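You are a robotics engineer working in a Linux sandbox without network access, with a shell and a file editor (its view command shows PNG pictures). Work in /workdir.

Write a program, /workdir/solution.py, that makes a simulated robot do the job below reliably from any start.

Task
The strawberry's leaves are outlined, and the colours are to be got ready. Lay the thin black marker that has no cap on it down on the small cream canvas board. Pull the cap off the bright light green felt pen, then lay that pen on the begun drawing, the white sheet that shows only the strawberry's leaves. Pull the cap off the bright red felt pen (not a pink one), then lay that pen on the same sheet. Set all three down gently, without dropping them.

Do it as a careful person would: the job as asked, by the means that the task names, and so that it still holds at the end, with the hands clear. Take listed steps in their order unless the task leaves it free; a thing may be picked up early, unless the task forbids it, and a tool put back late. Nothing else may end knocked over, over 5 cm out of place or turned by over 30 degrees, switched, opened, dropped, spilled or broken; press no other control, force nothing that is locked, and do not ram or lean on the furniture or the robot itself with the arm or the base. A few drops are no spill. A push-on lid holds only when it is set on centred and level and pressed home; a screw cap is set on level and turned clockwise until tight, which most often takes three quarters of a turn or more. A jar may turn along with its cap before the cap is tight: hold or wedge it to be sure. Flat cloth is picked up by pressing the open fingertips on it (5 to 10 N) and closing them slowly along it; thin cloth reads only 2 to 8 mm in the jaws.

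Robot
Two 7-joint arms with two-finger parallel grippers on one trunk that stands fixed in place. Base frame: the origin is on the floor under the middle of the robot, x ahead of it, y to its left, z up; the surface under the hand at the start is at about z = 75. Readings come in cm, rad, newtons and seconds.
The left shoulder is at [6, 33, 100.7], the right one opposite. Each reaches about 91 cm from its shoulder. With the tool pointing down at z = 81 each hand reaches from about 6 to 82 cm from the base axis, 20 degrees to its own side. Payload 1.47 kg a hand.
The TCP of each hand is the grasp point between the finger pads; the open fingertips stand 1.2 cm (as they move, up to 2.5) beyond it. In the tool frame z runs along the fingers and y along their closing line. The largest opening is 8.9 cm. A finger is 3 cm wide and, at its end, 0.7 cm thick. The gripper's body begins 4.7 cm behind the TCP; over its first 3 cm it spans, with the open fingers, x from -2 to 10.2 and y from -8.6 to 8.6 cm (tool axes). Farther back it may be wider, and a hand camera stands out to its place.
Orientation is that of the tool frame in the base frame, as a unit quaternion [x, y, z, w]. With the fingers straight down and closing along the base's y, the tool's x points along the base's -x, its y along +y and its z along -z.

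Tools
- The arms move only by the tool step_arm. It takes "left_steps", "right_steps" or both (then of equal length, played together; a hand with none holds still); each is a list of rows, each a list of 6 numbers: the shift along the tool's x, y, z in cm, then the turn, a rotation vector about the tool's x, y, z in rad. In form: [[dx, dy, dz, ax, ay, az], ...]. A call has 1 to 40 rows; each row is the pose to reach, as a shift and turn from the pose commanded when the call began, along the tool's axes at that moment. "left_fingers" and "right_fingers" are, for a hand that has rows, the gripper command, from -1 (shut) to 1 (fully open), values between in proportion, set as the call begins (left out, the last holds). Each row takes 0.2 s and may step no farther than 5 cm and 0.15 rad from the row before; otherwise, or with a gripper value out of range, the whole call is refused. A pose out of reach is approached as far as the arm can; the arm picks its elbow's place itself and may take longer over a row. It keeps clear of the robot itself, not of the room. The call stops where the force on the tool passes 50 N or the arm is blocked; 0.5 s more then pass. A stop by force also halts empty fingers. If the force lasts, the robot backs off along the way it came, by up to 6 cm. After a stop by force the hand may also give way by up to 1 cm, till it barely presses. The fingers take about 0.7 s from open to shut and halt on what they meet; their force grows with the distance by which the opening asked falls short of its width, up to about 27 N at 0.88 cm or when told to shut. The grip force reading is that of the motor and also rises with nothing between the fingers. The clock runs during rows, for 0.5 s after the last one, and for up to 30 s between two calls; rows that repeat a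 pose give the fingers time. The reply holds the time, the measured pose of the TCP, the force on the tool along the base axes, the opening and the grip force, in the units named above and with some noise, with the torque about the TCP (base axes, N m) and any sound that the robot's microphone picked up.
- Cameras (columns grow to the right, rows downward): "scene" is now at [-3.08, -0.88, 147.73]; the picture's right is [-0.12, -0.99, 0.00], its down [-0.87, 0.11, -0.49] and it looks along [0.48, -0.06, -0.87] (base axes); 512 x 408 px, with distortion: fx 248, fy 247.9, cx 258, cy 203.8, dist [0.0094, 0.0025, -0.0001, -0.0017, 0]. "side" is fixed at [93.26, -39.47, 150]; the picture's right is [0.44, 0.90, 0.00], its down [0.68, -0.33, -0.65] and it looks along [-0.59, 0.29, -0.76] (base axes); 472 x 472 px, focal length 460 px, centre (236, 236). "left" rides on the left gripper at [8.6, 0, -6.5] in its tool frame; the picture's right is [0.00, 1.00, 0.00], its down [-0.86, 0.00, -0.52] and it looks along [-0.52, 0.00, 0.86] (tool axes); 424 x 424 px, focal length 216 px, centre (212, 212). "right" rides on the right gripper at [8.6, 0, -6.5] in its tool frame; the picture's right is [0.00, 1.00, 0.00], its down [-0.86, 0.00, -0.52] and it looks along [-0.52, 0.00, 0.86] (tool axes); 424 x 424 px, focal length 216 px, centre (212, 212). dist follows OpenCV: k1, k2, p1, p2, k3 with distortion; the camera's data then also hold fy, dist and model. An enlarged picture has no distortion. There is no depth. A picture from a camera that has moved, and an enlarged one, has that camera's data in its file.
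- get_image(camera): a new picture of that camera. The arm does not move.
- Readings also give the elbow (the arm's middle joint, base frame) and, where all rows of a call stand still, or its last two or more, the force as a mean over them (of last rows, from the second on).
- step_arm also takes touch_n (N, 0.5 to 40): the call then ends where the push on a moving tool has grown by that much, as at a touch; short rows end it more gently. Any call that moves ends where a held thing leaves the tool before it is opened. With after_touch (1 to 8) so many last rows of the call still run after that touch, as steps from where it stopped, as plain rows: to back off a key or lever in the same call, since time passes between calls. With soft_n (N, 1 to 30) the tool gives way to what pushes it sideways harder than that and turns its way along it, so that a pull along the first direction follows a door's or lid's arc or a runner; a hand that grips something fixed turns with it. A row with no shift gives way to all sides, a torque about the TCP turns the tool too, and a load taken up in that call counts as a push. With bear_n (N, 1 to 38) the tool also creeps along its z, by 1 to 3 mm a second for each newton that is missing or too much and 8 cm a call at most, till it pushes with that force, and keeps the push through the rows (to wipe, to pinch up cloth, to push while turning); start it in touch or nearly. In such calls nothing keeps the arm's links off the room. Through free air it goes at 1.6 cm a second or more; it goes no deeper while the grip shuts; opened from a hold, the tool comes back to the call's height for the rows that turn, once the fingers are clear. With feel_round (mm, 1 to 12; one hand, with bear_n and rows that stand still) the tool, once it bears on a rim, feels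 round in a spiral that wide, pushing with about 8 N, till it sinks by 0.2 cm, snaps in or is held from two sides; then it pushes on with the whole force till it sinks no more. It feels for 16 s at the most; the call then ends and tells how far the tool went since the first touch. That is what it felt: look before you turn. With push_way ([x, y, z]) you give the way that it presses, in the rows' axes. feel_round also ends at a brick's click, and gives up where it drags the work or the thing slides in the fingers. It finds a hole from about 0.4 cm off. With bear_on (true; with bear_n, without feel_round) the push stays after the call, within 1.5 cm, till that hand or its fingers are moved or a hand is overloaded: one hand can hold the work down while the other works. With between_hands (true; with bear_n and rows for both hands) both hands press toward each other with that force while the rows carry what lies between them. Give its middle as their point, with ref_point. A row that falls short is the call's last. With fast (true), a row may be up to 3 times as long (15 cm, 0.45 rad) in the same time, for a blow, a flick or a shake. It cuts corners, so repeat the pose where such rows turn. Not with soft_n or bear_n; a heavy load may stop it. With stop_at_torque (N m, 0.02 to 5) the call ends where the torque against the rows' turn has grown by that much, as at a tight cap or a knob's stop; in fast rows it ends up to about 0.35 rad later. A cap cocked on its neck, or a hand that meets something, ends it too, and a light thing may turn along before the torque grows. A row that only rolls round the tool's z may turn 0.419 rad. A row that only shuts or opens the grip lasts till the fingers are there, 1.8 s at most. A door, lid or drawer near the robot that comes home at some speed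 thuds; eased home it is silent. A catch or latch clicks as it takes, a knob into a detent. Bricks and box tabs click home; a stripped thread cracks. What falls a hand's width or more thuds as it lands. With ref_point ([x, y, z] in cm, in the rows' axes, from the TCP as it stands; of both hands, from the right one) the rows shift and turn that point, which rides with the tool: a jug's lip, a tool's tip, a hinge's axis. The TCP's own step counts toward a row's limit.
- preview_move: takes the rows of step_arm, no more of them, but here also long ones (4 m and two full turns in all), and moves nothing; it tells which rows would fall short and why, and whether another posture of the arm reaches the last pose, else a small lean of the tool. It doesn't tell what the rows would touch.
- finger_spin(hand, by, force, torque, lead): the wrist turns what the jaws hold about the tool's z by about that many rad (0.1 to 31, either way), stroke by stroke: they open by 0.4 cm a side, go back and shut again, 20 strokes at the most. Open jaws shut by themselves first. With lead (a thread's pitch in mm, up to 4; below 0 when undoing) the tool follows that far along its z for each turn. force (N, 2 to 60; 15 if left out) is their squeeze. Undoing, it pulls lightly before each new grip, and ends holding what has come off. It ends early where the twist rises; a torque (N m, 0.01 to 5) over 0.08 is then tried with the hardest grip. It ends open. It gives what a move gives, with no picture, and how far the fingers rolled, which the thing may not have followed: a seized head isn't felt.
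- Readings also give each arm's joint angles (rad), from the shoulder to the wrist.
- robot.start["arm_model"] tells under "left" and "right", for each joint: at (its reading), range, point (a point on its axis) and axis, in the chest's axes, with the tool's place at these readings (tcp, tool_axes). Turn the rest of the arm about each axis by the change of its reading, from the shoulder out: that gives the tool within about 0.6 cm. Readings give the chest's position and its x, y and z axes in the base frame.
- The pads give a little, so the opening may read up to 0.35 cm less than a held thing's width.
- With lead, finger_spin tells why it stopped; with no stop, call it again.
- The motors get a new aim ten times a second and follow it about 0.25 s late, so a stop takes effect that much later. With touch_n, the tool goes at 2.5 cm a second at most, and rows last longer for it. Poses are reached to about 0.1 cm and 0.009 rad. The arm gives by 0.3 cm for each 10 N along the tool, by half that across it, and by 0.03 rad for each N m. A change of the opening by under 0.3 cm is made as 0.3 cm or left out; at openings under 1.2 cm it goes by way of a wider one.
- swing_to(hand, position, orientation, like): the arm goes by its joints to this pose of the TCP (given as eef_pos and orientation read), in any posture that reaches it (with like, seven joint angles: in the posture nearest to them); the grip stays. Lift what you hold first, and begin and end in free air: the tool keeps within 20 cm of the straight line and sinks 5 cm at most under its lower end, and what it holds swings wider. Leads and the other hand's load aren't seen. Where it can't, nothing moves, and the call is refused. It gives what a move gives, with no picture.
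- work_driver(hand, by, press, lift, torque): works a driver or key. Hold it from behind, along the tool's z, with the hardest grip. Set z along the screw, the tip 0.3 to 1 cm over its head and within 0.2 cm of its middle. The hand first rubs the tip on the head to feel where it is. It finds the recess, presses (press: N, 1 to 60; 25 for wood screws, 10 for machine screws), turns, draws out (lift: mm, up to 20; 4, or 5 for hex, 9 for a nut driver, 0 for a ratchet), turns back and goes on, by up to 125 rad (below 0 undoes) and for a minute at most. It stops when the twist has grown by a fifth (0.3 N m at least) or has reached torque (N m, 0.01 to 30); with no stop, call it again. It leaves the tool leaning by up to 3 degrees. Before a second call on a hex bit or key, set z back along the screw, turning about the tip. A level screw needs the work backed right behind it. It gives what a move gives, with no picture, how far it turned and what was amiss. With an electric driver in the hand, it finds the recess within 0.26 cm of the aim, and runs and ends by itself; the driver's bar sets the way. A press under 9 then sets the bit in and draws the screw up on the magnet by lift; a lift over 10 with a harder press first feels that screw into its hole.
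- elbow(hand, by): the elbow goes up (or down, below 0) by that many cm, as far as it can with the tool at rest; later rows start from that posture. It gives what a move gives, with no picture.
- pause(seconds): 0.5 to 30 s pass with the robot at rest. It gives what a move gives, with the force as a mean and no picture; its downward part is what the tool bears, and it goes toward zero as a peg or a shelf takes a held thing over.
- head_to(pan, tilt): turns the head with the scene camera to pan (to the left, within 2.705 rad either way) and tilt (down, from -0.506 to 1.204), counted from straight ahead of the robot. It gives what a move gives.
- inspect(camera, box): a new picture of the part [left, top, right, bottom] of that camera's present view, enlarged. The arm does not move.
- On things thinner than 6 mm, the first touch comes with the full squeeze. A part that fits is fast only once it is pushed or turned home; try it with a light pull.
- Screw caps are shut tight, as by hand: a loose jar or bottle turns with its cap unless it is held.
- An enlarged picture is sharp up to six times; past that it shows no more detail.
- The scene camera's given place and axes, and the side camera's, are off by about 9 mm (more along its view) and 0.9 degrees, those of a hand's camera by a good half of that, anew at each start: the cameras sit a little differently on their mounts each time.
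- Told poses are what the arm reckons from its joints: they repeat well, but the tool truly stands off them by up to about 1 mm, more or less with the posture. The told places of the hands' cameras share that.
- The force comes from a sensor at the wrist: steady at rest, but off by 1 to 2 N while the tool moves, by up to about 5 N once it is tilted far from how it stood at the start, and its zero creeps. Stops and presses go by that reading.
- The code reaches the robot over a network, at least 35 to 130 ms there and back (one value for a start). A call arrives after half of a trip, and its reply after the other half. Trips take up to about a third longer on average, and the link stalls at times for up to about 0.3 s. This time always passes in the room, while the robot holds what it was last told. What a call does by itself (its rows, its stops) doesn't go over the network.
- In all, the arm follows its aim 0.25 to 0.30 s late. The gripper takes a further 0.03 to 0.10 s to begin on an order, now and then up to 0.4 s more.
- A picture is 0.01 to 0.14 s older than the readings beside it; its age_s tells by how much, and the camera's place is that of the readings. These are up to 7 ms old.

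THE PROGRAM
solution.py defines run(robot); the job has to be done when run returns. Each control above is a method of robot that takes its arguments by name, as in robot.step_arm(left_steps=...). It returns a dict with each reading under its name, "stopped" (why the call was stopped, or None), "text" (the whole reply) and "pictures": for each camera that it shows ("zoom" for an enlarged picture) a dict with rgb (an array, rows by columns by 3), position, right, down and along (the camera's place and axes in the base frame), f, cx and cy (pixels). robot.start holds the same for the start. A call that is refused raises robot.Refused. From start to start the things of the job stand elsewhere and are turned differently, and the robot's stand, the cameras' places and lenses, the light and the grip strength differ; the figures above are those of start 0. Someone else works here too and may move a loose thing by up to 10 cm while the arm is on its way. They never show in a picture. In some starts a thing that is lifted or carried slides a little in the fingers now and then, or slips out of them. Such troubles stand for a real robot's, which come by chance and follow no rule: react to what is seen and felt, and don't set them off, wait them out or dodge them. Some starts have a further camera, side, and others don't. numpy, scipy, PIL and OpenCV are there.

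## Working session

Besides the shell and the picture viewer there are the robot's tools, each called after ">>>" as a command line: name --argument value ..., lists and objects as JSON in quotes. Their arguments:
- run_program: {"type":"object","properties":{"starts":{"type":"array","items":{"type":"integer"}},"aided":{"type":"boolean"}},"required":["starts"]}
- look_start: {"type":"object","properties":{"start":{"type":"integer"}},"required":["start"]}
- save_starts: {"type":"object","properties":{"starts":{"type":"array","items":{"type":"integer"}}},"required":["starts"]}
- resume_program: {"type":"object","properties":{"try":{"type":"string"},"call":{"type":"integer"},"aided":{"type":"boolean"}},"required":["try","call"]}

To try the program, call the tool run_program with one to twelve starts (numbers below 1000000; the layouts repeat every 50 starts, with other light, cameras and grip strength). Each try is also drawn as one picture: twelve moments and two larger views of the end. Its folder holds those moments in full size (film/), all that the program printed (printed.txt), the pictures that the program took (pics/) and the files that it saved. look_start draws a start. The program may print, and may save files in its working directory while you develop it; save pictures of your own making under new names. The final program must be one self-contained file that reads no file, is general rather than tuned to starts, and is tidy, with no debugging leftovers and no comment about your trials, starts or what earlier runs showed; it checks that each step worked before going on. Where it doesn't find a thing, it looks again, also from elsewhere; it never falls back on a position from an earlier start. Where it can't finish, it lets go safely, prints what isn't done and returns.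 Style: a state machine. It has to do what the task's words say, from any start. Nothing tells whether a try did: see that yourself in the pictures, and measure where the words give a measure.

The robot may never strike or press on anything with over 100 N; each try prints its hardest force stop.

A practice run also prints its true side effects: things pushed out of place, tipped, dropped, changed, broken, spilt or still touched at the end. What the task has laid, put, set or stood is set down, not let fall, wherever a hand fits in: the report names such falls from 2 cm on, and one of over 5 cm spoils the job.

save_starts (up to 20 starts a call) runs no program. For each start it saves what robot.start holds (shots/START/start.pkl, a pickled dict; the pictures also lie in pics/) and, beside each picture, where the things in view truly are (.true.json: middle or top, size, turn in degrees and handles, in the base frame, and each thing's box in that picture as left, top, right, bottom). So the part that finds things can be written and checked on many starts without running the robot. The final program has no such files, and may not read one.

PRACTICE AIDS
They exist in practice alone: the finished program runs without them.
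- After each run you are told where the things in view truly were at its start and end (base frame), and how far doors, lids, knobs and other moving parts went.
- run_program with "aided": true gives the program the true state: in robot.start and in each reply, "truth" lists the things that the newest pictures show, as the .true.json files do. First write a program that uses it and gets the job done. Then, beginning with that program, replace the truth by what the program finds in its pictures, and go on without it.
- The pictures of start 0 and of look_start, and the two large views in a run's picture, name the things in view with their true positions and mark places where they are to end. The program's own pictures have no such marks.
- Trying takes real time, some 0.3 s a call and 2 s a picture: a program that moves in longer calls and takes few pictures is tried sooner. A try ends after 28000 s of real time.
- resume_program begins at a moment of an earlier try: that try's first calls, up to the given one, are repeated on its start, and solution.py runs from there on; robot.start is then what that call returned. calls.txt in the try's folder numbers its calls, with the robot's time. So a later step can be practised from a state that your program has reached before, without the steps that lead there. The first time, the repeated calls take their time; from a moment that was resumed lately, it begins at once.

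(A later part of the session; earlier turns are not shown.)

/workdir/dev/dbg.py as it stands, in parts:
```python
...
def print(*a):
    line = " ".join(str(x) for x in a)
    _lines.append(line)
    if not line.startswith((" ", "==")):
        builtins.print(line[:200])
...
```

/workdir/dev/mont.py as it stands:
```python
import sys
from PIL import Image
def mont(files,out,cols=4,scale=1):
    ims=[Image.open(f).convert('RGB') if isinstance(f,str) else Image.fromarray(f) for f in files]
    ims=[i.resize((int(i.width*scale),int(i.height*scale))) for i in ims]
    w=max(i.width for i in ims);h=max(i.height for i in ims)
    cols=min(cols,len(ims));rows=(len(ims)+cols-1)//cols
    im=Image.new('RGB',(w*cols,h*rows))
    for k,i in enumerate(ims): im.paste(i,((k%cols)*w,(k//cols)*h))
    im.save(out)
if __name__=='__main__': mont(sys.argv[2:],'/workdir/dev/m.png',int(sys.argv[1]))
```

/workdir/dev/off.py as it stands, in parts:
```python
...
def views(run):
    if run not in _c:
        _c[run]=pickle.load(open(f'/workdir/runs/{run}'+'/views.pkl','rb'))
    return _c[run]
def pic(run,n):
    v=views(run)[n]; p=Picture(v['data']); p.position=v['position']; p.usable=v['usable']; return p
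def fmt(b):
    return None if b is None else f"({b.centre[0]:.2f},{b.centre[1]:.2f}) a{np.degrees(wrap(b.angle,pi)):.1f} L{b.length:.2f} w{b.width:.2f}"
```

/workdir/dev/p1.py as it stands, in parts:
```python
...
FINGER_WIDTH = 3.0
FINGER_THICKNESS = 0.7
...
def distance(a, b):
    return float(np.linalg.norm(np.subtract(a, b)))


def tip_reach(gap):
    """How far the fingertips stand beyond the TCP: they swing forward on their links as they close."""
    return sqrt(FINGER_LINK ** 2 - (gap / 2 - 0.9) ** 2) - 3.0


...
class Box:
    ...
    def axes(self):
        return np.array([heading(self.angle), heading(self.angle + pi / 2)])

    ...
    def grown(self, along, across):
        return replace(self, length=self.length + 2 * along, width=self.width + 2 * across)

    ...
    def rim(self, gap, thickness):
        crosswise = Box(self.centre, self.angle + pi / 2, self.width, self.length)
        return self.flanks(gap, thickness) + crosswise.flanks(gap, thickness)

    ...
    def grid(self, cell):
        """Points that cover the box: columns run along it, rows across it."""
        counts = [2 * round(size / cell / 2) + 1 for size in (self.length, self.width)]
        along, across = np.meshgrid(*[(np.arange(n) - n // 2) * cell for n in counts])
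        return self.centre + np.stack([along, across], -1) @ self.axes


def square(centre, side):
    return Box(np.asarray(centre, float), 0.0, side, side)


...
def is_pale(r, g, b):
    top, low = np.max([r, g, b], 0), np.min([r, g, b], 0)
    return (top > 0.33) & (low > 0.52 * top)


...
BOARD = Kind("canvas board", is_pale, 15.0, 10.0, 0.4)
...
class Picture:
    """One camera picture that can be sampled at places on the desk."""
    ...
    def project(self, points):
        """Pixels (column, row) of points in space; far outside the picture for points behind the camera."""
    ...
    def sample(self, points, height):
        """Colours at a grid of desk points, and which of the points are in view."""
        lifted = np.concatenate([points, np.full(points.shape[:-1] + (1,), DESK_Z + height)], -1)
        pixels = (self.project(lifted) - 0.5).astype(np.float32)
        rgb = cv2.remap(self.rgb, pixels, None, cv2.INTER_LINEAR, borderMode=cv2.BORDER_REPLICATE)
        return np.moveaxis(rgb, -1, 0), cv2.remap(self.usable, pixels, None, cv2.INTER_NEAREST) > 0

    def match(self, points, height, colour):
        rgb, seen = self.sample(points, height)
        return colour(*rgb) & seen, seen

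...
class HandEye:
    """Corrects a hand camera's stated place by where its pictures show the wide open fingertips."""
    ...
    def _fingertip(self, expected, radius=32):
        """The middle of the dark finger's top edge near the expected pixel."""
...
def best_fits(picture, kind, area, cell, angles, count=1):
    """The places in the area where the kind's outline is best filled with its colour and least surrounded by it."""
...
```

```bash
cd /workdir/dev && wc p3.py && sed -n 1,420p p3.py
```

```text
  391  1937 17960 p3.py


# ---------------------------------------------------------------------------------------------------------- the job

LOOK_HEIGHT = 9.0
CARRY_HEIGHT = 3.0
# Paper creeps away from under whatever presses on it, so fingers and held things stop just short of the surface.
TIP_CLEARANCE = 0.25
CLEARANCE_AFTER_TOUCH = 0.4
RELEASE_CLEARANCE = 0.18
END_GRIP = 1.5
END_LEAN = radians(12)
PULL_LENGTH = 5.5
PULL_FORCE = 32.0
# Where a pen pointing away from the robot suits both arms, and the postures from which they take its two ends.
PULL_ZONE = Box(np.array([39.0, -13.0]), 0.0, 17.0, 38.0)
PULL_SLANT = radians(30)
PULLER_JOINTS = [-1.2, 0.9, 1.6, 2.3, -0.9, 1.3, 0.9]
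HOLDER_READY = Pose(np.array([32.0, 16.0]), 13.0, pi)
HOLDER_JOINTS = [0.6, -0.45, 0.0, 2.7, -0.2, 0.75, -2.4]
MAX_ROUNDS = 12
MIDDLE = Box(np.array([53.0, -5.0]), 0.0, 60.0, 58.0)


class State(Enum):
    SURVEY = auto()
    PLAN = auto()
    APPROACH = auto()
    UNCAP = auto()
    PICK_UP = auto()
    CARRY = auto()
    SET_DOWN = auto()
    RECOVER = auto()
    FINISHED = auto()


@dataclass
class Chore:
    """One of the three things, where it is to lie, and how far it has come."""
    thing: Kind
    support: Kind
    capped: bool
    done: bool = False
    rounds: int = 0
    pulls: int = 0


@dataclass
class Plan:
    """What an arm is to do with the thing: pull its cap if there is no goal, else carry it to the goal, which is on
    the support or, without one, on the bare desk."""
    arm: Arm
    lean: float = 0.0
    goal: Box = None
    support: Kind = None
    grip_height: float = 0.0


class Job:
    """The state machine. Every step leads back to SURVEY, which looks at the desk and picks the first chore undone."""

    def __init__(self, robot):
        self.link = Link(robot)
        self.right, self.left = self.arms = Arm(self.link, "right"), Arm(self.link, "left")
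        self.head = Head(self.link)
        self.chores = [Chore(MARKER, BOARD, capped=False), Chore(GREEN_PEN, SHEET, capped=True),
                       Chore(RED_PEN, SHEET, capped=True)]
        self.places = {}
        self.pictures = {}
        self.middle = None
        self.chore = None
        self.plan = None

    def run(self):
        steps = {State.SURVEY: self.survey, State.PLAN: self.make_plan, State.APPROACH: self.approach,
                 State.UNCAP: self.uncap, State.PICK_UP: self.pick_up, State.CARRY: self.carry,
                 State.SET_DOWN: self.set_down, State.RECOVER: self.recover}
        state, setbacks = State.SURVEY, 0
        while state is not State.FINISHED:
            try:
                state = steps[state]()
            except Setback as setback:
                print(f"{state.name}: {setback}")
                setbacks += 1
                state = State.RECOVER if setbacks < len(self.chores) * MAX_ROUNDS else State.FINISHED
        self.recover()
        for chore in self.chores:
            if chore.capped:
                print(f"Not done: the cap is still on the {chore.thing.name}.")
            if not chore.done:
                print(f"Not done: the {chore.thing.name} is not seen to lie on the {chore.support.name}.")
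        if all(chore.done for chore in self.chores):
            print("Done: the marker lies on the board and both uncapped pens lie on the drawing.")

    # States

    def survey(self):
        """Look at the desk with both hands out of the way, and pick the first chore that is not done."""
        for arm in self.arms:
            arm.go_to_rest()
        self.middle = self.head.close_up(MIDDLE)
        for chore in self.chores:
            found = self.locate(chore.support) and self.locate(chore.thing)
            chore.done = found and not chore.capped and self.lies_on_support(chore)
            if not chore.done and chore.rounds < MAX_ROUNDS:
                chore.rounds += 1 if found else MAX_ROUNDS // 3
                self.chore = chore
                return State.PLAN if found else State.SURVEY
        return State.FINISHED

    def make_plan(self):
        chore = self.chore
        pull = chore.capped and chore.pulls < 2 and self.can_pull(chore.thing)
        self.plan = Plan(self.right) if pull else self.plan_carry(chore)
        return State.APPROACH

    def approach(self):
        """Hover over the thing, and go on only if the hand camera finds it as the plan supposes."""
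        chore, plan, kind = self.chore, self.plan, self.chore.thing
        planned = self.places[kind]
        hover = plan.arm.over(planned, LOOK_HEIGHT, plan.lean)
        if plan.goal is None:
            plan.arm.swing(hover, PULLER_JOINTS)
        rod = self.home_in(plan.arm, kind, hover)
        self.head.correct(rod.centre - planned.centre)
        capped = kind is not MARKER and is_capped(self.pictures[kind], kind, rod)
        moved = distance(rod.centre, planned.centre) > 1.8 or abs(wrap(rod.angle - planned.angle, pi)) > 0.2
        if moved or capped != chore.capped:
            chore.capped = capped
            return State.SURVEY
        return State.UNCAP if plan.goal is None else State.PICK_UP

    def uncap(self):
        """The left hand holds the near end of the pen while the right hand draws the far end straight away."""
        kind = self.chore.thing
        rod = self.places[kind]
        far, near = end_poses(rod)
        self.chore.pulls += 1
        self.grasp(self.right, kind, far, self.pictures[kind])
        self.left.swing(HOLDER_READY, HOLDER_JOINTS)
        self.left.travel(near.at(LOOK_HEIGHT), straight=True)
        picture = self.left.look()
        free_part = trace_rod(picture, kind, rod)
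        along, across = rod.axes @ (free_part.ends()[0] - rod.ends()[0]) if free_part else (np.inf, np.inf)
        if abs(along) > 2.0 or abs(across) > 0.9:
            raise Setback(f"the free end of the {kind.name} is not where it should be")
        self.grasp(self.left, kind, near.moved(along / 2 * heading(rod.angle)), picture)
        stuck = self.right.feel(self.right.pose.moved(PULL_LENGTH * heading(rod.angle)), PULL_FORCE, step=0.25)
        if stuck or not all(arm.holds(kind) for arm in self.arms):
            raise Setback(f"the cap of the {kind.name} did not come off")
        self.chore.capped = False
        self.release(self.left)
        self.release(self.right)
        return State.SURVEY

    def pick_up(self):
        plan, kind = self.plan, self.chore.thing
        rod = self.places[kind]
        self.grasp(plan.arm, kind, Pose(rod.centre, 0.0, rod.angle, plan.lean), self.pictures[kind])
        plan.grip_height = plan.arm.pose.height - self.floor_level(rod)
        self.travel_holding(plan.arm.pose.at(CARRY_HEIGHT), step=1.0)
        return State.CARRY

    def carry(self):
        """Bring the thing over its goal, following the goal if that has moved; failing that, over the bare desk."""
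        plan, arm = self.plan, self.plan.arm
        for _ in range(5):
            if plan.goal is None or not arm.reaches(arm.over(plan.goal, CARRY_HEIGHT, plan.lean)):
                plan.goal, plan.support = self.free_spot(plan.lean), None
            self.travel_holding(arm.over(plan.goal, CARRY_HEIGHT, plan.lean))
            seen = self.goal_under_hand(arm.look())
            if seen is None:
                self.travel_holding(arm.polar(34.0, arm.side * 0.2, CARRY_HEIGHT, lean=plan.lean))
                plan.goal = self.goal_from_head()
                continue
            near, plan.goal = distance(seen.centre, plan.goal.centre) < 2.5, seen
            if near:
                return State.SET_DOWN
        raise Setback(f"no place was found for the {self.chore.thing.name}")

    def set_down(self):
        plan, arm, kind = self.plan, self.plan.arm, self.chore.thing
        yaw = arm.pose.yaw + wrap(plan.goal.angle - arm.pose.yaw, pi)
        level = plan.grip_height + (plan.support.height if plan.support else 0.0)
        arm.lower(Pose(plan.goal.centre, level + RELEASE_CLEARANCE, yaw, plan.lean))
        self.check_hold(arm, kind)
        self.release(arm)
        self.places[kind] = replace(self.places[kind], centre=plan.goal.centre)
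        self.chore.pulls = 0
        return State.SURVEY

    def recover(self):
        """Put down whatever a hand still holds, let go, and take both hands away."""
        for action in (self.let_go, Arm.go_to_rest):
            for arm in self.arms:
                try:
                    action(arm)
                except Setback as setback:
                    print(f"RECOVER: {setback}")
        return State.SURVEY

    # Finding

    def locate(self, kind):
        """Find the thing anew, in ever more pictures; tell whether it was found."""
        if self.pictures.get(kind) is self.middle:
            return True
        for picture, area in self.views(kind):
            if self.search(kind, picture, area):
                return True
        print(f"The {kind.name} is not to be seen.")
        return False

    def search(self, kind, picture, area):
        if kind is SHEET:
            box = self.find_drawing(picture, area)
        else:
            box = find_board(picture, area) if kind is BOARD else find_rod(picture, kind, area)
        if box is not None:
            self.places[kind], self.pictures[kind] = box, picture
        return box is not None

    def views(self, kind):
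        """Pictures to search, each with its area: where the thing last was, all over the desk, then with each hand."""
        if kind in self.places:
            area = square(self.places[kind].centre, 26.0)
            yield self.middle, area
            yield self.head.close_up(area.grown(kind.length / 3, kind.length / 3)), area
        yield self.middle, MIDDLE
        for side in (1, -1):
            area = Box(np.array([50.0, 34.0 * side]), 0.0, 62.0, 60.0)
            yield self.head.close_up(area), area
        for arm in self.arms:
            for radius, bearing in ((44, -0.75), (58, -0.3), (42, 0.0), (48, 0.5)):
                arm.travel(arm.polar(radius, arm.side * bearing, 20.0, lean=radians(-20)))
                picture, area = arm.look(), square(arm.pose.place, 44.0)
                arm.go_to_rest()
                yield picture, area

    def find_drawing(self, picture, area):
        """The sheet with only a small drawing on it; once it is known, the sheet that still lies about there."""
        sheets = [sheet for sheet, _ in find_flats(picture, SHEET, area)]
        for sheet in sheets:
            if SHEET in self.places and distance(sheet.centre, self.places[SHEET].centre) < 11.5:
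                return sheet
        for sheet in sheets:
            if 2.0 < ink_extent(self.head.close_up(sheet.grown(2, 2)), sheet) < 11.0:
                return sheet
        return None

    def lies_on_support(self, chore):
        """Whether the thing lies wholly on its support; after many tries, a slight overhang will do."""
        margin = 0.2 if chore.rounds < MAX_ROUNDS * 2 // 3 else -1.5
        return bool(self.places[chore.support].depth(self.places[chore.thing].ends()).min() > margin)

    def home_in(self, arm, kind, pose):
        """Hover at the pose, or higher if need be, and give the thing as the hand camera shows it."""
        for height in (pose.height, 2 * pose.height):
            arm.travel(pose.at(height))
            if self.search(kind, arm.look(), square(pose.place, 26.0)):
                rod = self.places[kind]
                self.places[kind] = replace(rod, angle=pose.yaw + wrap(rod.angle - pose.yaw, pi))
                return self.places[kind]
        raise Setback(f"the {kind.name} is no longer where it was seen")

    def floor_level(self, rod):
        """The height of what the thing lies on."""
        return max((kind.height for kind in (BOARD, SHEET)
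                    if kind in self.places and self.places[kind].depth(rod.centre) > 0), default=0.0)

    def goal_under_hand(self, picture):
        """The goal as the carrying hand's camera shows it, or None if the place under the hand isn't the right one."""
        goal, support = self.plan.goal, self.plan.support
        if support is BOARD:
            return find_board(picture, square(goal.centre, 22.0), least_sides=3)
        colour = is_pale if support else is_desk
        return goal if all(picture.is_clear(flank, colour) for flank in goal.flanks(0.9, 1.2)) else None

    def goal_from_head(self):
        """A new goal on the planned support, or None."""
        support = self.plan.support
        self.middle = self.head.close_up(MIDDLE)
        if support is None:
            return None
        area = square(self.places[support].centre, 26.0)
        if not self.search(support, self.head.close_up(area.grown(12, 12)), area):
            return None
        return next(self.goals(support, self.plan.arm, self.plan.lean), None)

    # Planning

    def can_pull(self, kind):
        """Whether both hands fit on the pen where it lies, and its far end has a clear way."""
        rod = replace(self.places[kind], angle=self.right.over(self.places[kind], 0.0).yaw)
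        way = Box(rod.point(rod.length / 2 + 1.0 + PULL_LENGTH / 2), rod.angle, PULL_LENGTH - 0.5, 3.4)
        return (PULL_ZONE.depth(rod.centre) > 0 and abs(rod.angle) < PULL_SLANT
                and self.floor_level(rod) < BOARD.height and self.pictures[kind].is_clear(way, is_desk))

    def plan_carry(self, chore):
        """One arm takes a bare thing to its support if it can; else to a free spot from which the work can go on.

        Leaning the wrist toward the shoulder gives more reach but a poorer grip."""
        rod = self.places[chore.thing]
        arms = sorted(self.arms, key=lambda arm: distance(arm.shoulder, rod.centre))
        takers = [(arm, lean) for lean in np.radians([0, -6, -12, -18, -24]) for arm in arms
                  if arm.reaches(arm.over(rod, LOOK_HEIGHT, lean))]
        if not takers:
            raise Setback(f"the {chore.thing.name} lies out of reach")
        for arm, lean in takers:
            if not chore.capped and lean >= min(takers[0][1], radians(-7)):
                for goal in self.goals(chore.support, arm, lean):
                    return Plan(arm, lean, goal, chore.support)
        arm, lean = takers[0]
        return Plan(arm, lean, self.free_spot(lean))

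    def goals(self, support, arm, lean):
        """Where the arm can lay a thing on the support, best first: along its middle, clear of what lies there."""
        box = self.places[support]
        slots = [box]
        if support is SHEET:
            away = np.sign(box.axes[1] @ box.centre)
            slots = [Box(box.point(along, away * across), box.angle, 14.0, 1.3)
                     for along in (0, -3.5, 3.5) for across in (0, -5, 5, -2.5, 2.5, -7)]
            slots = [slot for slot in slots if self.pictures[SHEET].is_clear(slot.grown(0.5, 2.5), is_pale)]
        return (slot for slot in slots if arm.reaches(arm.over(slot, CARRY_HEIGHT, lean)))

    def free_spot(self, lean):
        """A place on the bare desk within reach of both arms, with room for pulling a cap."""
        zone = PULL_ZONE.grown(-1.5, -1.5 if self.chore.capped else 12.0)
        spots = [Box(place, angle, 15.0, 1.3) for place in zone.grid(1.0).reshape(-1, 2)
                 for angle in np.radians([0, -22, 22])]
        spots.sort(key=lambda spot: distance(spot.centre, PULL_ZONE.centre) + 10 * abs(spot.angle))
        for elbow_room in (5.5, 3.2):
            for spot in spots:
                room = replace(spot, centre=spot.point(PULL_LENGTH / 2)).grown(PULL_LENGTH / 2 + 1.5, elbow_room)
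                if (all(arm.reaches(arm.over(spot, LOOK_HEIGHT, tilt)) for arm in self.arms for tilt in (0.0, lean))
                        and self.middle.is_clear(room, is_desk)):
                    return spot
        raise Setback("there is no free spot on the desk")

    # Handling

    def grasp(self, arm, kind, pose, picture):
        """Straddle the thing as widely as its neighbours allow, and shut the fingers just above the surface."""
        floor = self.floor_level(self.places[kind])
        gaps = (kind.width + 2.3, kind.width + 1.5, kind.width + 0.8)
        arm.fingers(next((gap for gap in gaps if all(
            picture.share(finger, is_ground) > 0.85
            for finger in Box(pose.place, pose.yaw, FINGER_WIDTH + 0.4, gap - 0.3).flanks(0, FINGER_THICKNESS + 0.7))),
            gaps[-1]))
        if arm.lower(pose.at(floor + TIP_CLEARANCE)):
            if arm.pose.height > floor + 0.75:
                raise Setback(f"the {arm.name} fingers came down on something beside the {kind.name}")
            arm.travel(pose.at(floor + CLEARANCE_AFTER_TOUCH))
        arm.fingers(0)
        self.check_hold(arm, kind)

    def travel_holding(self, goal, step=2.5):
        try:
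            self.plan.arm.travel(goal, step)
        finally:
            self.check_hold(self.plan.arm, self.chore.thing)

    def check_hold(self, arm, kind):
        if not arm.holds(kind):
            self.places[kind] = replace(self.places[kind], centre=arm.pose.place)
            raise Setback(f"the {kind.name} is not in the {arm.name} hand")

    def let_go(self, arm):
        if arm.shut:
            lowest = TIP_CLEARANCE + RELEASE_CLEARANCE
            if arm.gap > 0.4 and arm.pose.height > lowest + BOARD.height:
                arm.lower(arm.pose.at(lowest))
                self.places[self.chore.thing] = replace(self.places[self.chore.thing], centre=arm.pose.place)
            self.release(arm)

    @staticmethod
    def release(arm):
        arm.fingers(arm.gap + 1.3)
        arm.rise(LOOK_HEIGHT)


def end_poses(rod):
    """Back-to-back grips on the two ends of a pen, the wrists leaning apart; first the end that the rod points to."""
    reach = rod.length / 2 - END_GRIP
    return (Pose(rod.point(reach), TIP_CLEARANCE, rod.angle, END_LEAN),
            Pose(rod.point(-reach), TIP_CLEARANCE, rod.angle + pi, END_LEAN))


def run(robot):
    Job(robot).run()
```

```bash
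cd /workdir/dev && cat dbg.py build.sh log.sh show.py off.py t1.py ev_board.py; ls /workdir; ls /workdir/runs 2>/dev/null | tail -50
```

```text
# ---- development harness
import pickle, time
_pics = []
import builtins
_lines = []
def print(*a):
    line = " ".join(str(x) for x in a)
    _lines.append(line)
    if not line.startswith((" ", "==")):
        builtins.print(line[:200])
_call = Link.call
def _logged(self, control, **a):
    r = _call(self, control, **a)
    if control in ("step_arm", "swing_to"):
        for h in ("left", "right"):
            if h + "_steps" in a or a.get("hand") == h:
                extra = [l for l in r["text"].split("\n") if not l.startswith(("time_s", "left_", "right_", "chest", "head pan")) and "joints allow" not in l and "stops so far" not in l]
                p = Pose.of(np.array(r[h+"_eef_pos"]), Rotation.from_quat(r[h+"_orientation"]).as_matrix())
                print(f"  {r['time_s']:6.1f} {control[:5]} {h[0]} n{len(a.get(h+'_steps',[]))} ({p.place[0]:.2f},{p.place[1]:.2f}) h{p.height:.2f} y{np.degrees(p.yaw):.0f} l{np.degrees(p.lean):.0f} gap {r[h+'_finger_gap']} F{r[h+'_wrist_force']} q{np.round(r[h+'_joint angles'],1).tolist()}", [e[:170] for e in extra] or "")
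    elif control == "preview_move":
        print("  preview", r["text"][:200])
    return r
Link.call = _logged
def _fmt(b):
    return None if b is None else f"({b.centre[0]:.2f},{b.centre[1]:.2f}) a{np.degrees(wrap(b.angle,pi)):.1f} L{b.length:.2f} w{b.width:.2f}"
_init = Picture.__init__
def _pinit(self, data):
    _init(self, data); self.n = len(_pics); _pics.append(self)
Picture.__init__ = _pinit
_fr, _ff, _ic, _ie = find_rod, find_flats, is_capped, ink_extent
def find_rod(p, k, a):
    r = _fr(p, k, a); print(f"  pic{p.n} rod", k.name, _fmt(r)); return r
def find_flats(p, k, a, *x, **y):
    r = _ff(p, k, a, *x, **y); print(f"  pic{p.n} flats", k.name, [(_fmt(b)[:21], s) for b, s in r]); return r
def is_capped(p, k, r):
    v = _ic(p, k, r); print("  capped", v); return v
def ink_extent(p, s):
    v = _ie(p, s); print(f"  pic{p.n} ink", round(v, 1)); return v
def _wrap_state(name):
    f = getattr(Job, name)
    def g(self):
        print("==", name, self.chore.thing.name if self.chore else "")
        return f(self)
    setattr(Job, name, g)
for _n in ("survey", "make_plan", "approach", "uncap", "pick_up", "carry", "set_down", "recover"):
    _wrap_state(_n)
def run(robot):
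    job = Job(robot)
    try:
        job.run()
    finally:
        print("head", np.round(job.head.offset, 2), "eye", [np.round(a.eye.offset, 2).tolist() for a in job.arms])
        open("log.txt", "w").write("\n".join(_lines))
        pickle.dump([dict(data=p.data, position=p.position, usable=p.usable) for p in _pics], open("views.pkl", "wb"))
#!/bin/bash
cd /workdir/dev; cat p1.py p2.py p3.py > src.py
if [ "$1" = clean ]; then cp src.py ../solution.py; else cat src.py dbg.py $1 > ../solution.py; fi
python3 -m pyflakes src.py 2>/dev/null; python3 -c "import ast;ast.parse(open('/workdir/solution.py').read())"
#!/bin/bash
sed -e "s/, 'stops so far[^']*'//; s/\['stops so far[^']*'\]//" /workdir/runs/$1/log.txt | grep -v "${3:-pic.*flats}" | cut -c1-${2:-230}
import sys,pickle,glob
from mont import mont
import cv2
run=f'/workdir/runs/{sys.argv[1]}'
V=pickle.load(open(run+'/views.pkl','rb'))
L=[]
for n in sys.argv[2:]:
    im=V[int(n)]['data']['rgb'].copy(); cv2.putText(im,n,(4,18),0,0.6,(255,0,255),2); L.append(im)
mont(L,'/workdir/dev/m.png',3 if len(L) in (3,5,6) else 4)
import pickle,glob,numpy as np
import src
from src import *
_c={}
def views(run):
    if run not in _c:
        _c[run]=pickle.load(open(f'/workdir/runs/{run}'+'/views.pkl','rb'))
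    return _c[run]
def pic(run,n):
    v=views(run)[n]; p=Picture(v['data']); p.position=v['position']; p.usable=v['usable']; return p
def fmt(b):
    return None if b is None else f"({b.centre[0]:.2f},{b.centre[1]:.2f}) a{np.degrees(wrap(b.angle,pi)):.1f} L{b.length:.2f} w{b.width:.2f}"
from off import *
import sys
def diag(p,kind,area):
    for rough in best_fits(p, kind, area, 0.25, np.radians(np.arange(0, 180, 5)), count=4):
        rod=trace_rod(p,kind,rough)
        print(' rough',fmt(rough),'rod',fmt(rod), end=' ')
        if rod is not None:
            print('pure %.2f'%p.share(rod,kind.pure_colour,kind.height),[round(p.share(f,is_ground,kind.height),2) for f in rod.flanks(.4,.6)],end='')
        print()
if __name__=='__main__':
    p=pic('010_start6',12)
    diag(p,MARKER,square((32,31.5),26))
    rgb,_=p.sample(Box(np.array([33.08,31.94]),radians(48+90),14,.1).grid(.4),.5)
    print(np.round(rgb[:,0].T,2))
from off import *
from truth import things
import sys,os,time
from multiprocessing import Pool
cv2.setNumThreads(1)
def job(run):
    s=int(run.split('start')[1])%50
    T=things(s); g=lambda n:[t for t in T if t['name']==n][0]
    bc=np.array(g('canvas board')['centre'][:2]); sc=np.array(g('begun strawberry drawing')['centre'][:2])
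    out=[];n4=0;tt=0
    for n in range(3,min(len(views(run)),30)):
        p=pic(run,n); head=p.position[2]>130
        b=Box(bc,radians(g('canvas board')['yaw']),15,10)
        vis=p.sample(b.grown(2,2).grid(.5),.4)[1].mean()
        for area in (square(bc+[1,2],26),Box(np.array([50.0, 34.0]), 0.0, 62.0, 60.0)):
            t=time.time(); F=find_flats(p,BOARD,area); tt=max(tt,time.time()-t)
            good=[(x,sd) for x,sd in F if all(sd) and len(sd)>=(4 if head or area.length>30 else 3)]
            for x,sd in good:
                if distance(x.centre,bc)>4.5: out.append(f'  FALSE pic{n} {fmt(x)} {sd} {area.length}')
            if vis>.98 and area.depth(bc)>3 and not any(distance(x.centre,bc)<4.5 for x,_ in good): out.append(f'  MISS pic{n} head={head} {area.length} {[(fmt(x)[:20],sd) for x,sd in F if distance(x.centre,bc)<4.5]}')
            else: n4+=vis>.98
        if head and p.sample(Box(sc,radians(89),33,24).grid(.5),0)[1].mean()>.98:
            F=find_flats(p,SHEET,square(sc,26))
            if not F or distance(F[0][0].centre,sc)>4.5: out.append(f'  SHEET pic{n} {[(fmt(x)[:20],sd) for x,sd in F]}')
    return f'{run} ok{n4} t{tt:.2f}\n'+'\n'.join(out)
if __name__=='__main__':
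    runs=[r for r in sorted(os.listdir('../runs')) if r[:3] in sys.argv[1:]]
    with Pool(os.cpu_count()) as P:
        for r in P.imap(job,runs): print(r.strip())
dev
pics
runs
shots
solution.py
start0
003_start2
004_start2
005_start2
006_start2
007_start1
007_start2
008_start1
008_start2
009_start1
009_start2
009_start21
010_start0
010_start3
010_start4
010_start5
010_start6
010_start7
010_start8
010_start9
011_start10
011_start11
011_start12
011_start13
011_start14
011_start15
011_start16
011_start17
011_start18
011_start19
012_start10
012_start20
012_start22
012_start23
012_start24
012_start25
012_start26
012_start27
012_start28
012_start29
```

```bash
cd /workdir/dev && ./log.sh 012_start27 200 zzzz | sed -n 1,75p; python3 show.py 012_start27 0 1 10 13 11 12
```

```text
== survey 
     6.4 swing r n0 (32.19,-59.15) h17.01 y-45 l0 gap 8.87 F[-0.2, 0.1, -0.4] q[-2.5, 0.9, 2.0, 2.4, -0.8, 1.4, 0.7] 
    10.0 swing l n0 (32.13,59.14) h17.00 y45 l-0 gap 8.87 F[0.0, -0.2, 0.0] q[-0.7, -0.3, -0.1, 2.4, -0.0, 1.0, 0.0] 
  pic3 flats canvas board []
  pic4 flats canvas board [('(39.80,30.93) a77.0 L', [True, True, True, True]), ('(51.97,41.79) a88.0 L', [False, True, True, True]), ('(63.56,60.91) a-85.0 ', [True, False, True, True]), ('(52.45,59.
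  pic3 rod black marker (65.44,-6.55) a52.5 L11.86 w1.15
== make_plan black marker
== approach black marker
    16.4 step_ r n24 (65.30,-6.52) h8.98 y53 l0 gap 8.87 F[0.0, 0.0, -0.1] q[-0.2, 1.1, 1.2, 1.3, -1.0, 1.4, -0.0] 
  pic5 rod black marker (65.37,-7.69) a52.1 L11.74 w0.95
== pick_up black marker
    17.8 step_ r n1 (65.25,-6.46) h9.01 y53 l-0 gap 3.32 F[-0.2, -0.1, -0.1] q[-0.2, 1.1, 1.2, 1.3, -1.0, 1.4, -0.0] 
    19.2 step_ r n4 (65.44,-7.74) h1.97 y52 l0 gap 3.32 F[-0.6, 0.4, -0.1] q[-0.3, 1.2, 1.2, 1.3, -1.1, 1.3, -0.0] 
    22.1 step_ r n12 (65.33,-7.63) h0.28 y52 l-0 gap 3.32 F[-0.5, -0.1, 0.0] q[-0.3, 1.2, 1.2, 1.3, -1.1, 1.3, 0.0] 
    23.3 step_ r n1 (65.32,-7.63) h0.28 y52 l-0 gap 1.0 F[-0.4, 0.1, -0.1] q[-0.3, 1.2, 1.2, 1.3, -1.1, 1.3, 0.0] 
    24.5 step_ r n3 (65.35,-7.69) h3.07 y52 l-0 gap 1.0 F[0.0, 0.1, 0.0] q[-0.3, 1.2, 1.2, 1.3, -1.1, 1.3, -0.0] 
== carry black marker
    27.7 step_ r n13 (36.94,-18.03) h2.95 y0 l-0 gap 1.0 F[-0.3, 0.0, 0.1] q[-1.3, 0.7, 1.7, 2.6, -1.0, 0.9, 1.2] 
== set_down black marker
    28.7 step_ r n2 (37.08,-18.06) h2.25 y0 l-0 gap 1.0 F[-0.1, 0.2, 0.0] q[-1.2, 0.7, 1.6, 2.6, -1.0, 0.9, 1.2] 
    31.9 step_ r n13 (37.04,-17.97) h0.42 y0 l-0 gap 1.0 F[0.1, 0.1, 0.1] q[-1.2, 0.7, 1.5, 2.6, -1.1, 0.9, 1.2] 
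    32.9 step_ r n1 (37.04,-17.97) h0.42 y0 l-0 gap 2.31 F[0.0, 0.3, 0.1] q[-1.2, 0.7, 1.5, 2.6, -1.1, 0.9, 1.2] 
    34.3 step_ r n4 (36.94,-17.96) h9.00 y0 l-0 gap 2.31 F[-0.5, -0.1, -0.4] q[-1.4, 0.8, 1.9, 2.6, -0.9, 1.1, 1.1] 
== survey black marker
    35.6 step_ r n1 (37.01,-17.92) h9.03 y0 l-0 gap 8.87 F[-0.3, 0.1, 0.2] q[-1.4, 0.8, 1.9, 2.6, -0.9, 1.1, 1.1] 
    39.0 step_ r n14 (32.19,-59.20) h17.00 y-45 l0 gap 8.87 F[-0.4, 0.2, -0.1] q[-2.4, 1.1, 2.0, 2.3, -0.9, 1.5, 0.8] 
  pic7 flats canvas board []
  pic8 flats canvas board [('(39.77,29.91) a77.0 L', [True, True, True, True]), ('(51.99,40.66) a88.0 L', [False, True, True, True])]
  pic7 rod black marker (36.70,-18.14) a1.5 L11.59 w0.85
== make_plan black marker
== approach black marker
    43.4 step_ l n16 (54.08,27.27) h12.87 y23 l-0 gap 8.87 F[0.1, 0.3, -0.1] q[-0.2, 0.1, 0.4, 2.1, -0.1, 0.9, 0.6] 
    47.3 step_ l n16 (36.82,-18.20) h9.11 y2 l0 gap 8.87 F[-0.2, 0.0, 0.1] q[0.5, 0.6, 0.6, 1.6, -0.4, 1.1, 1.3] 
  pic9 rod black marker (37.02,-18.70) a0.9 L12.96 w0.95
== pick_up black marker
    48.8 step_ l n1 (36.80,-18.23) h9.07 y2 l0 gap 3.28 F[0.1, -0.2, -0.2] q[0.5, 0.6, 0.6, 1.6, -0.4, 1.0, 1.3] 
    50.2 step_ l n4 (37.07,-18.73) h2.07 y1 l0 gap 3.28 F[0.2, -0.1, 0.3] q[0.6, 0.7, 0.5, 1.6, -0.4, 0.9, 1.3] 
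    53.4 step_ l n13 (36.97,-18.69) h0.21 y1 l0 gap 3.28 F[0.1, -0.2, 0.0] q[0.6, 0.8, 0.5, 1.6, -0.5, 0.9, 1.3] 
    54.6 step_ l n1 (36.97,-18.68) h0.20 y1 l0 gap 1.0 F[0.2, -0.1, 0.0] q[0.6, 0.8, 0.5, 1.6, -0.5, 0.9, 1.3] 
    55.8 step_ l n3 (37.02,-18.69) h3.04 y1 l0 gap 1.0 F[0.2, -0.1, -0.1] q[0.6, 0.7, 0.5, 1.6, -0.4, 0.9, 1.3] 
== carry black marker
    61.3 step_ l n25 (39.47,29.95) h2.96 y77 l0 gap 1.0 F[0.1, -0.3, -0.2] q[-0.1, -0.1, 0.2, 2.7, 0.1, 0.5, 1.4] 
  pic10 flats canvas board []
    64.5 step_ l n12 (39.26,39.74) h2.95 y12 l0 gap 1.0 F[0.1, -0.2, 0.0] q[-0.2, -0.1, -0.0, 2.7, -0.0, 0.6, 0.0] 
  pic12 flats canvas board [('(39.99,29.33) a77.0 L', [True, True, True, True]), ('(52.33,40.12) a88.0 L', [False, True, True, True])]
    67.6 step_ l n12 (40.11,29.35) h3.05 y77 l0 gap 1.0 F[0.0, -0.2, 0.0] q[-0.1, -0.1, 0.2, 2.7, 0.0, 0.6, 1.4] 
  pic13 flats canvas board []
    70.8 step_ l n12 (39.19,39.81) h3.01 y12 l0 gap 1.0 F[0.1, -0.3, -0.2] q[-0.2, -0.1, -0.0, 2.7, -0.0, 0.6, 0.0] 
  pic15 flats canvas board [('(39.99,29.33) a77.0 L', [True, True, True, True])]
    74.0 step_ l n12 (40.05,29.29) h2.99 y77 l0 gap 1.0 F[0.1, -0.1, -0.1] q[-0.1, -0.1, 0.2, 2.7, 0.0, 0.6, 1.4] 
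  pic16 flats canvas board []
    77.1 step_ l n12 (39.23,39.78) h2.93 y12 l0 gap 1.0 F[0.2, -0.4, -0.2] q[-0.2, -0.1, -0.0, 2.7, -0.0, 0.5, 0.0] 
  pic18 flats canvas board [('(39.99,29.33) a77.0 L', [True, True, True, True])]
    80.3 step_ l n12 (40.04,29.34) h3.03 y77 l-0 gap 1.0 F[0.1, -0.1, -0.2] q[-0.1, -0.1, 0.2, 2.7, 0.0, 0.6, 1.4] 
  pic19 flats canvas board []
    83.5 step_ l n12 (39.25,39.82) h2.99 y12 l0 gap 1.0 F[0.3, -0.1, -0.2] q[-0.2, -0.1, -0.1, 2.7, -0.0, 0.6, 0.0] 
  pic21 flats canvas board [('(39.99,29.33) a77.0 L', [True, True, True, True])]
    86.6 step_ l n12 (40.04,29.34) h2.97 y77 l-0 gap 1.0 F[0.3, 0.0, -0.1] q[-0.1, -0.1, 0.2, 2.7, 0.0, 0.6, 1.4] 
  pic22 flats canvas board []
    89.8 step_ l n12 (39.31,39.75) h3.02 y12 l0 gap 1.0 F[0.4, -0.1, -0.2] q[-0.1, -0.1, -0.1, 2.7, -0.0, 0.6, 0.0] 
  pic24 flats canvas board [('(39.99,29.33) a77.0 L', [True, True, True, True]), ('(52.27,40.21) a88.0 L', [False, True, True, True])]
CARRY: no place was found for the black marker
== recover black marker
    91.0 step_ l n2 (39.22,39.72) h2.22 y12 l0 gap 1.0 F[0.2, -0.1, -0.1] q[-0.1, -0.1, -0.1, 2.7, -0.0, 0.5, 0.0] 
    94.2 step_ l n13 (39.29,39.75) h0.41 y12 l0 gap 1.0 F[0.1, -0.1, 0.0] q[-0.1, -0.0, -0.1, 2.7, -0.0, 0.4, 0.0] 
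    95.1 step_ l n1 (39.30,39.75) h0.41 y12 l0 gap 2.31 F[0.1, -0.1, 0.5] q[-0.1, -0.0, -0.1, 2.7, 0.0, 0.4, 0.0] 
    96.5 step_ l n4 (39.33,39.74) h9.05 y12 l0 gap 2.31 F[0.2, -0.1, -0.3] q[-0.2, -0.3, 0.0, 2.6, 0.0, 0.8, 0.0] 
    97.9 step_ l n1 (39.37,39.78) h9.06 y12 l0 gap 8.87 F[0.2, -0.2, -0.1] q[-0.2, -0.3, 0.0, 2.6, 0.0, 0.8, 0.0] 
    99.9 step_ l n7 (32.10,59.19) h16.98 y45 l0 gap 8.87 F[0.4, 0.2, -0.1] q[-0.5, -0.3, -0.2, 2.4, -0.1, 1.0, 0.1] 
== survey black marker
  pic25 flats canvas board []
  pic26 flats canvas board [('(40.10,29.15) a77.0 L', [True, True, True, True]), ('(52.42,40.06) a88.0 L', [False, True, True, True])]
  pic25 rod black marker None
  pic27 rod black marker (38.95,39.06) a13.1 L12.22 w1.00
== make_plan black marker
```

View /workdir/dev/m.png

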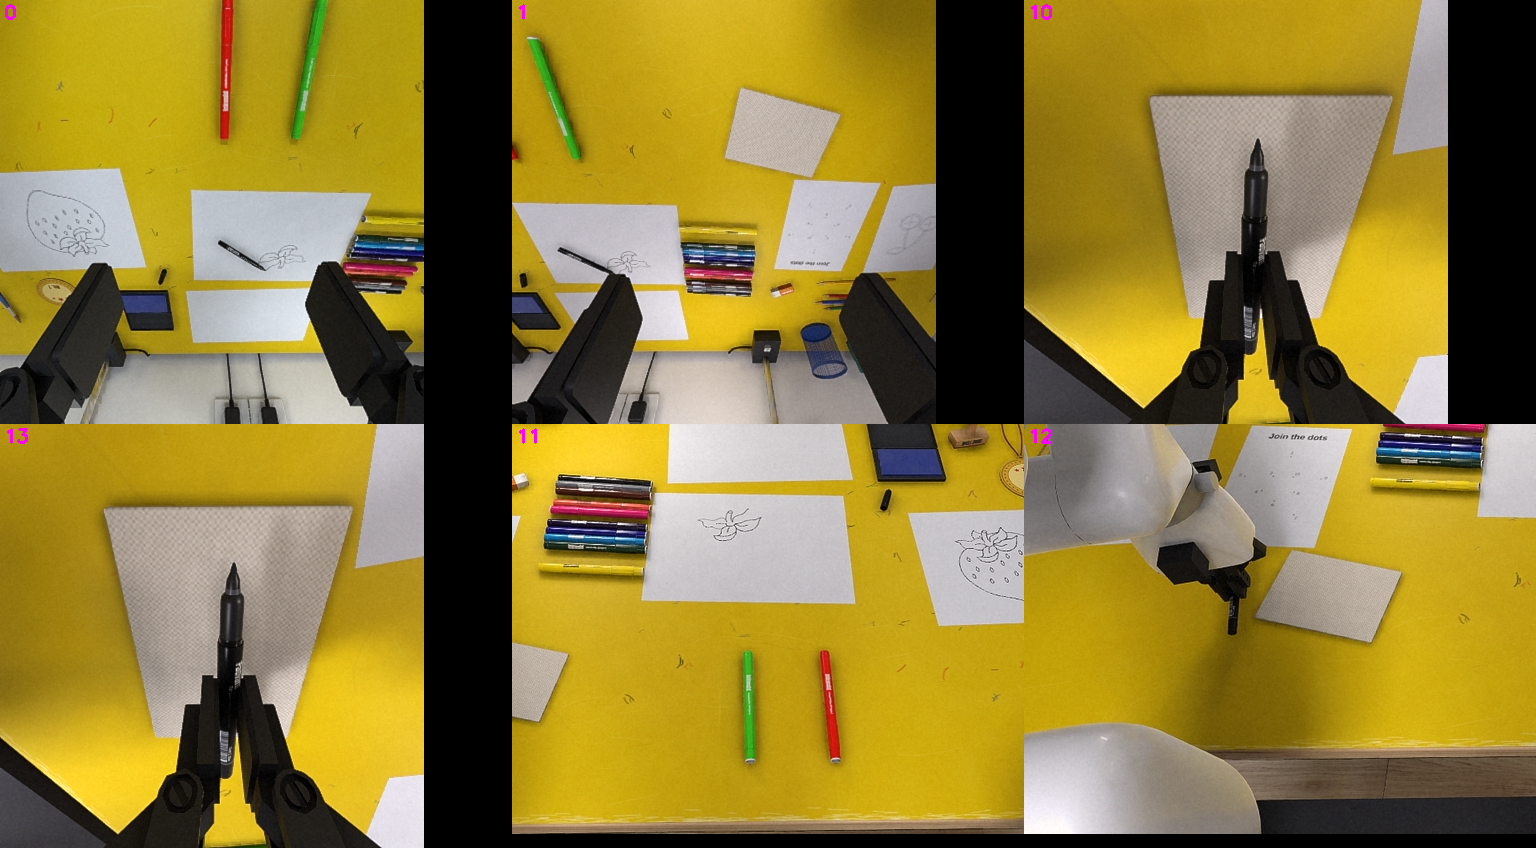

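```bash
cd /workdir/dev && ./build.sh && cat > t2.py <<'E'
from off import *
p=pic('012_start27',13)
area=square((40,29.3),22)
for rough in best_fits(p, BOARD, area, 0.5, np.radians(np.arange(0, 180, 4)), count=8):
    angles = rough.angle + np.radians(np.arange(-4, 4.1, 1))
    for box in best_fits(p, BOARD, square(rough.centre, 2.0), 0.15, angles):
        filled, seen = p.match(box.grown(-0.6, -0.6).grid(0.25), BOARD.height, BOARD.colour)
        steps=[]
        for strips in zip(box.rim(-1.1, 0.5), box.rim(0.6, 0.5)):
            (inner, si), (outer, so) = (p.sample(strip.grid(0.25), BOARD.height) for strip in strips)
            s=si&so
            steps.append((round(s.mean(),2), round(float(np.median((np.abs(inner - outer).max(0) / (inner.max(0) + 0.01))[s])),2) if s.any() else None))
        print(fmt(box), round(seen.mean(),2), round(filled.sum()/seen.sum(),2), steps)
g=square((40,29.3),26).grid(.06)
rgb,seen=p.sample(g,.4)
im=(np.moveaxis(rgb,0,-1)*200).clip(0,255).astype(np.uint8); im2=im.copy(); im2[~is_pale(*rgb)]=(0,0,255); im2[~seen]=(255,0,0)
cv2.imwrite('m.png',np.hstack([im,im2])[...,::-1])
E
python3 t2.py
```

```text
(40.41,30.33) a77.0 L15.00 w10.00 0.75 0.88 [(np.float64(0.91), 0.09), (np.float64(0.9), 0.72), (np.float64(1.0), 0.76), (np.float64(0.1), 0.09)]
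(52.15,40.71) a85.0 L15.00 w10.00 0.16 0.71 [(np.float64(0.0), None), (np.float64(0.38), 0.04), (np.float64(0.0), None), (np.float64(0.53), 0.8)]
(32.20,17.29) a42.0 L15.00 w10.00 0.02 0.03 [(np.float64(0.0), None), (np.float64(0.03), 0.76), (np.float64(0.06), 0.19), (np.float64(0.0), None)]
(28.10,41.29) a40.0 L15.00 w10.00 0.04 0.0 [(np.float64(0.33), 0.03), (np.float64(0.0), None), (np.float64(0.0), None), (np.float64(0.0), None)]
(43.55,17.17) a64.0 L15.00 w10.00 0.22 0.17 [(np.float64(0.38), 0.02), (np.float64(0.0), None), (np.float64(0.93), 0.02), (np.float64(0.0), None)]
```

View /workdir/dev/m.png

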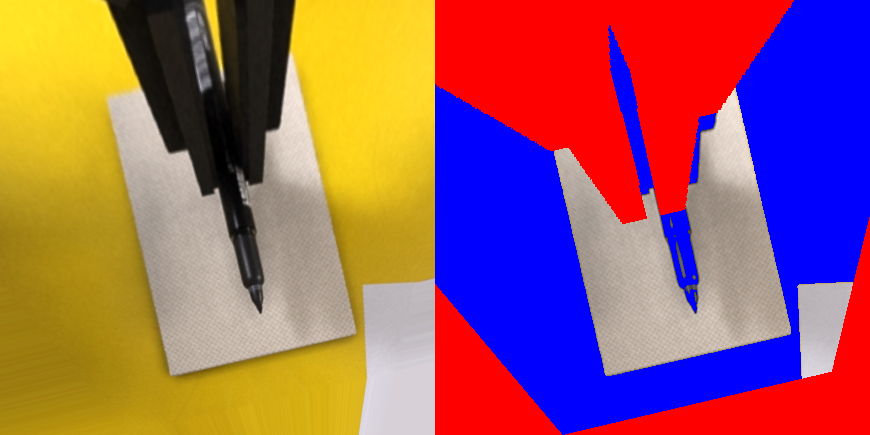

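```bash
cd /workdir/dev && cat > t3.py <<'E'
import pickle,glob,sys
from off import *
# hand pictures with open fingers: derive tcp/tool from nominal camera mount
CAM=np.array([8.6,0,-6.5]); R=np.array([[0,1,0],[-0.857,0,-0.515],[-0.515,0,0.857]])
def learn(run,ns,verbose=True):
    eye=HandEye()
    for n in ns:
        v=views(run)[n]; p=Picture(v['data'])
        tool=p.axes.T@R
        u,_,vt=np.linalg.svd(tool); tool=u@vt
        tcp=p.position-tool@CAM; gap=8.87
        light = p.rgb.max(2)
        eye.brightest = light if eye.brightest is None else np.maximum(eye.brightest, light)
        span = gap + FINGER_THICKNESS
        tips = tcp + np.array([(FINGER_WIDTH / 2, side * span / 2, tip_reach(gap)) for side in (-1, 1)]) @ tool.T
        ex=p.project(tips)
        found = [eye._fingertip(pixel) for pixel in ex]
        off=None
        if all(f is not None for f in found):
            rays = (np.array(found) - [p.data["cx"], p.data["cy"]]) / p.data["f"]
            middle = np.append(rays.mean(0), 1.0) * span / distance(*rays)
            off = np.round(tool.T @ (tips.mean(0) - middle @ p.axes - p.position),2)
        print(run,n,np.round(ex).tolist(),[None if f is None else np.round(f,1).tolist() for f in found],off)
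learn('012_start27',[0,5]); learn('012_start27',[1,9])
for run in ('011_start12','011_start15'):
    learn(run,[0]);learn(run,[1])
E
python3 t3.py; grep -h "^head" ../runs/01[012]*/log.txt
```

```text
012_start27 0 [[111.0, 256.0], [313.0, 256.0]] [[99.7, 263.0], [329.6, 262.0]] [-0.67 -0.11  1.1 ]
012_start27 5 [[111.0, 256.0], [313.0, 256.0]] [[99.7, 263.0], [329.6, 262.0]] [-0.67 -0.11  1.1 ]
012_start27 1 [[111.0, 256.0], [313.0, 256.0]] [[105.0, 274.0], None] None
012_start27 9 [[111.0, 256.0], [313.0, 256.0]] [[105.0, 274.0], None] None
011_start12 0 [[111.0, 256.0], [313.0, 256.0]] [[94.2, 273.0], [315.3, 264.0]] [-0.2   0.31  0.98]
011_start12 1 [[111.0, 256.0], [313.0, 256.0]] [[97.5, 271.0], [321.5, 272.0]] [-0.17  0.11  1.12]
011_start15 0 [[111.0, 256.0], [313.0, 256.0]] [[84.2, 258.0], [306.3, 259.0]] [-0.6   0.72  0.78]
011_start15 1 [[111.0, 256.0], [313.0, 256.0]] [[91.3, 262.0], [330.3, 270.0]] [-0.8   0.05  1.43]
head [2.21 1.76] eye [[-0.45, -0.36, -0.02], [0.1, 0.25, -0.24]]
head [ 0.84 -0.35] eye [[0.14, 0.27, -0.6], [-0.08, -0.27, 0.2]]
head [0.04 1.7 ] eye [[-0.54, -0.67, -0.46], [-0.26, 0.33, 0.97]]
head [-1.82  0.3 ] eye [[-0.56, 0.34, 0.27], [-0.01, -0.18, -0.57]]
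head [ 1.98 -1.29] eye [[-0.03, 0.06, 0.26], [0.1, -0.28, -0.7]]
head [0.2  0.48] eye [[-0.15, 0.33, -0.17], [-0.64, -0.7, 0.67]]
head [ 2.09 -0.21] eye [[-0.02, -0.24, -0.25], [-0.27, 0.08, 0.14]]
head [ 0.95 -0.12] eye [[0.31, 0.1, 0.35], [0.53, -0.25, 0.41]]
head [0.2  1.16] eye [[-0.27, -0.1, 0.3], [-0.67, -0.04, 0.32]]
head [ 0.6  -0.14] eye [[0.01, 0.14, -0.39], [-0.19, -0.12, 0.24]]
head [0.86 0.74] eye [[0.0, 0.0, 0.0], [-0.17, 0.16, 1.06]]
head [ 1.62 -0.21] eye [[-0.28, -0.13, 0.37], [-0.28, 0.16, -0.21]]
head [ 0.57 -0.52] eye [[-0.61, -0.28, 0.19], [-0.02, -0.13, 0.96]]
head [ 0.87 -2.17] eye [[-0.73, 0.65, 0.82], [0.0, 0.0, 0.0]]
head [0.98 0.01] eye [[0.84, 0.26, -0.73], [0.38, -0.16, 0.11]]
head [ 0.56 -1.01] eye [[0.45, -0.11, 0.08], [0.09, -0.43, 0.27]]
head [0.62 2.09] eye [[-0.79, 0.29, 0.2], [-0.73, 0.21, 1.4]]
head [0.28 0.31] eye [[-0.56, 0.14, 0.21], [-0.48, 0.28, 0.8]]
head [0.12 1.09] eye [[-0.42, -0.02, 0.36], [-0.68, -0.04, 0.35]]
head [ 0.1  -1.94] eye [[-0.08, -0.39, -0.63], [-0.2, 0.23, 0.89]]
head [-0.77 -0.28] eye [[-0.17, 0.22, 0.5], [-0.88, -0.0, -0.05]]
head [ 1.81 -0.44] eye [[0.54, 0.03, -0.35], [0.2, -0.17, -0.36]]
head [0.93 0.83] eye [[-0.45, 0.24, 0.59], [0.42, 0.52, -0.55]]
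head [ 1.74 -0.06] eye [[-0.48, -0.41, 0.33], [-0.2, -0.47, 0.02]]
head [-0.7   1.44] eye [[0.24, 0.05, 0.71], [-0.36, 0.03, 0.26]]
head [ 0.36 -0.98] eye [[-0.8, -0.08, 1.06], [0.0, 0.0, 0.0]]
head [-0.86 -0.  ] eye [[-0.33, 0.17, 0.72], [0.52, -0.34, -0.04]]
head [0.75 0.4 ] eye [[-0.07, -0.25, 0.15], [-0.13, 0.59, 0.59]]
```

```bash
cd /workdir/dev && cat > t4.py <<'E'
from off import *
rows=[]
for run,ns in (('012_start27',[1,9]),('011_start12',[0,5]),('011_start15',[1])):
    for n in ns:
        p=Picture(views(run)[n]['data']); im=views(run)[n]['data']['rgb'].copy()
        print(run,n,np.round(p.position,1))
        c=[cv2.resize(im[256-40:256+50,x-45:x+45],None,fx=3.3,fy=3.3,interpolation=cv2.INTER_NEAREST) for x in (111,313)]
        rows.append(np.vstack(c))
cv2.imwrite('m.png',np.hstack(rows)[...,::-1])
E
python3 t4.py
```

```text
012_start27 1 [ 32.   22.  110.7]
012_start27 9 [ 45.4 -18.   92.9]
011_start12 0 [ 40.  -28.9 101.8]
011_start12 5 [44.9 13.4 87. ]
011_start15 1 [ 35.1  15.  106.3]
```

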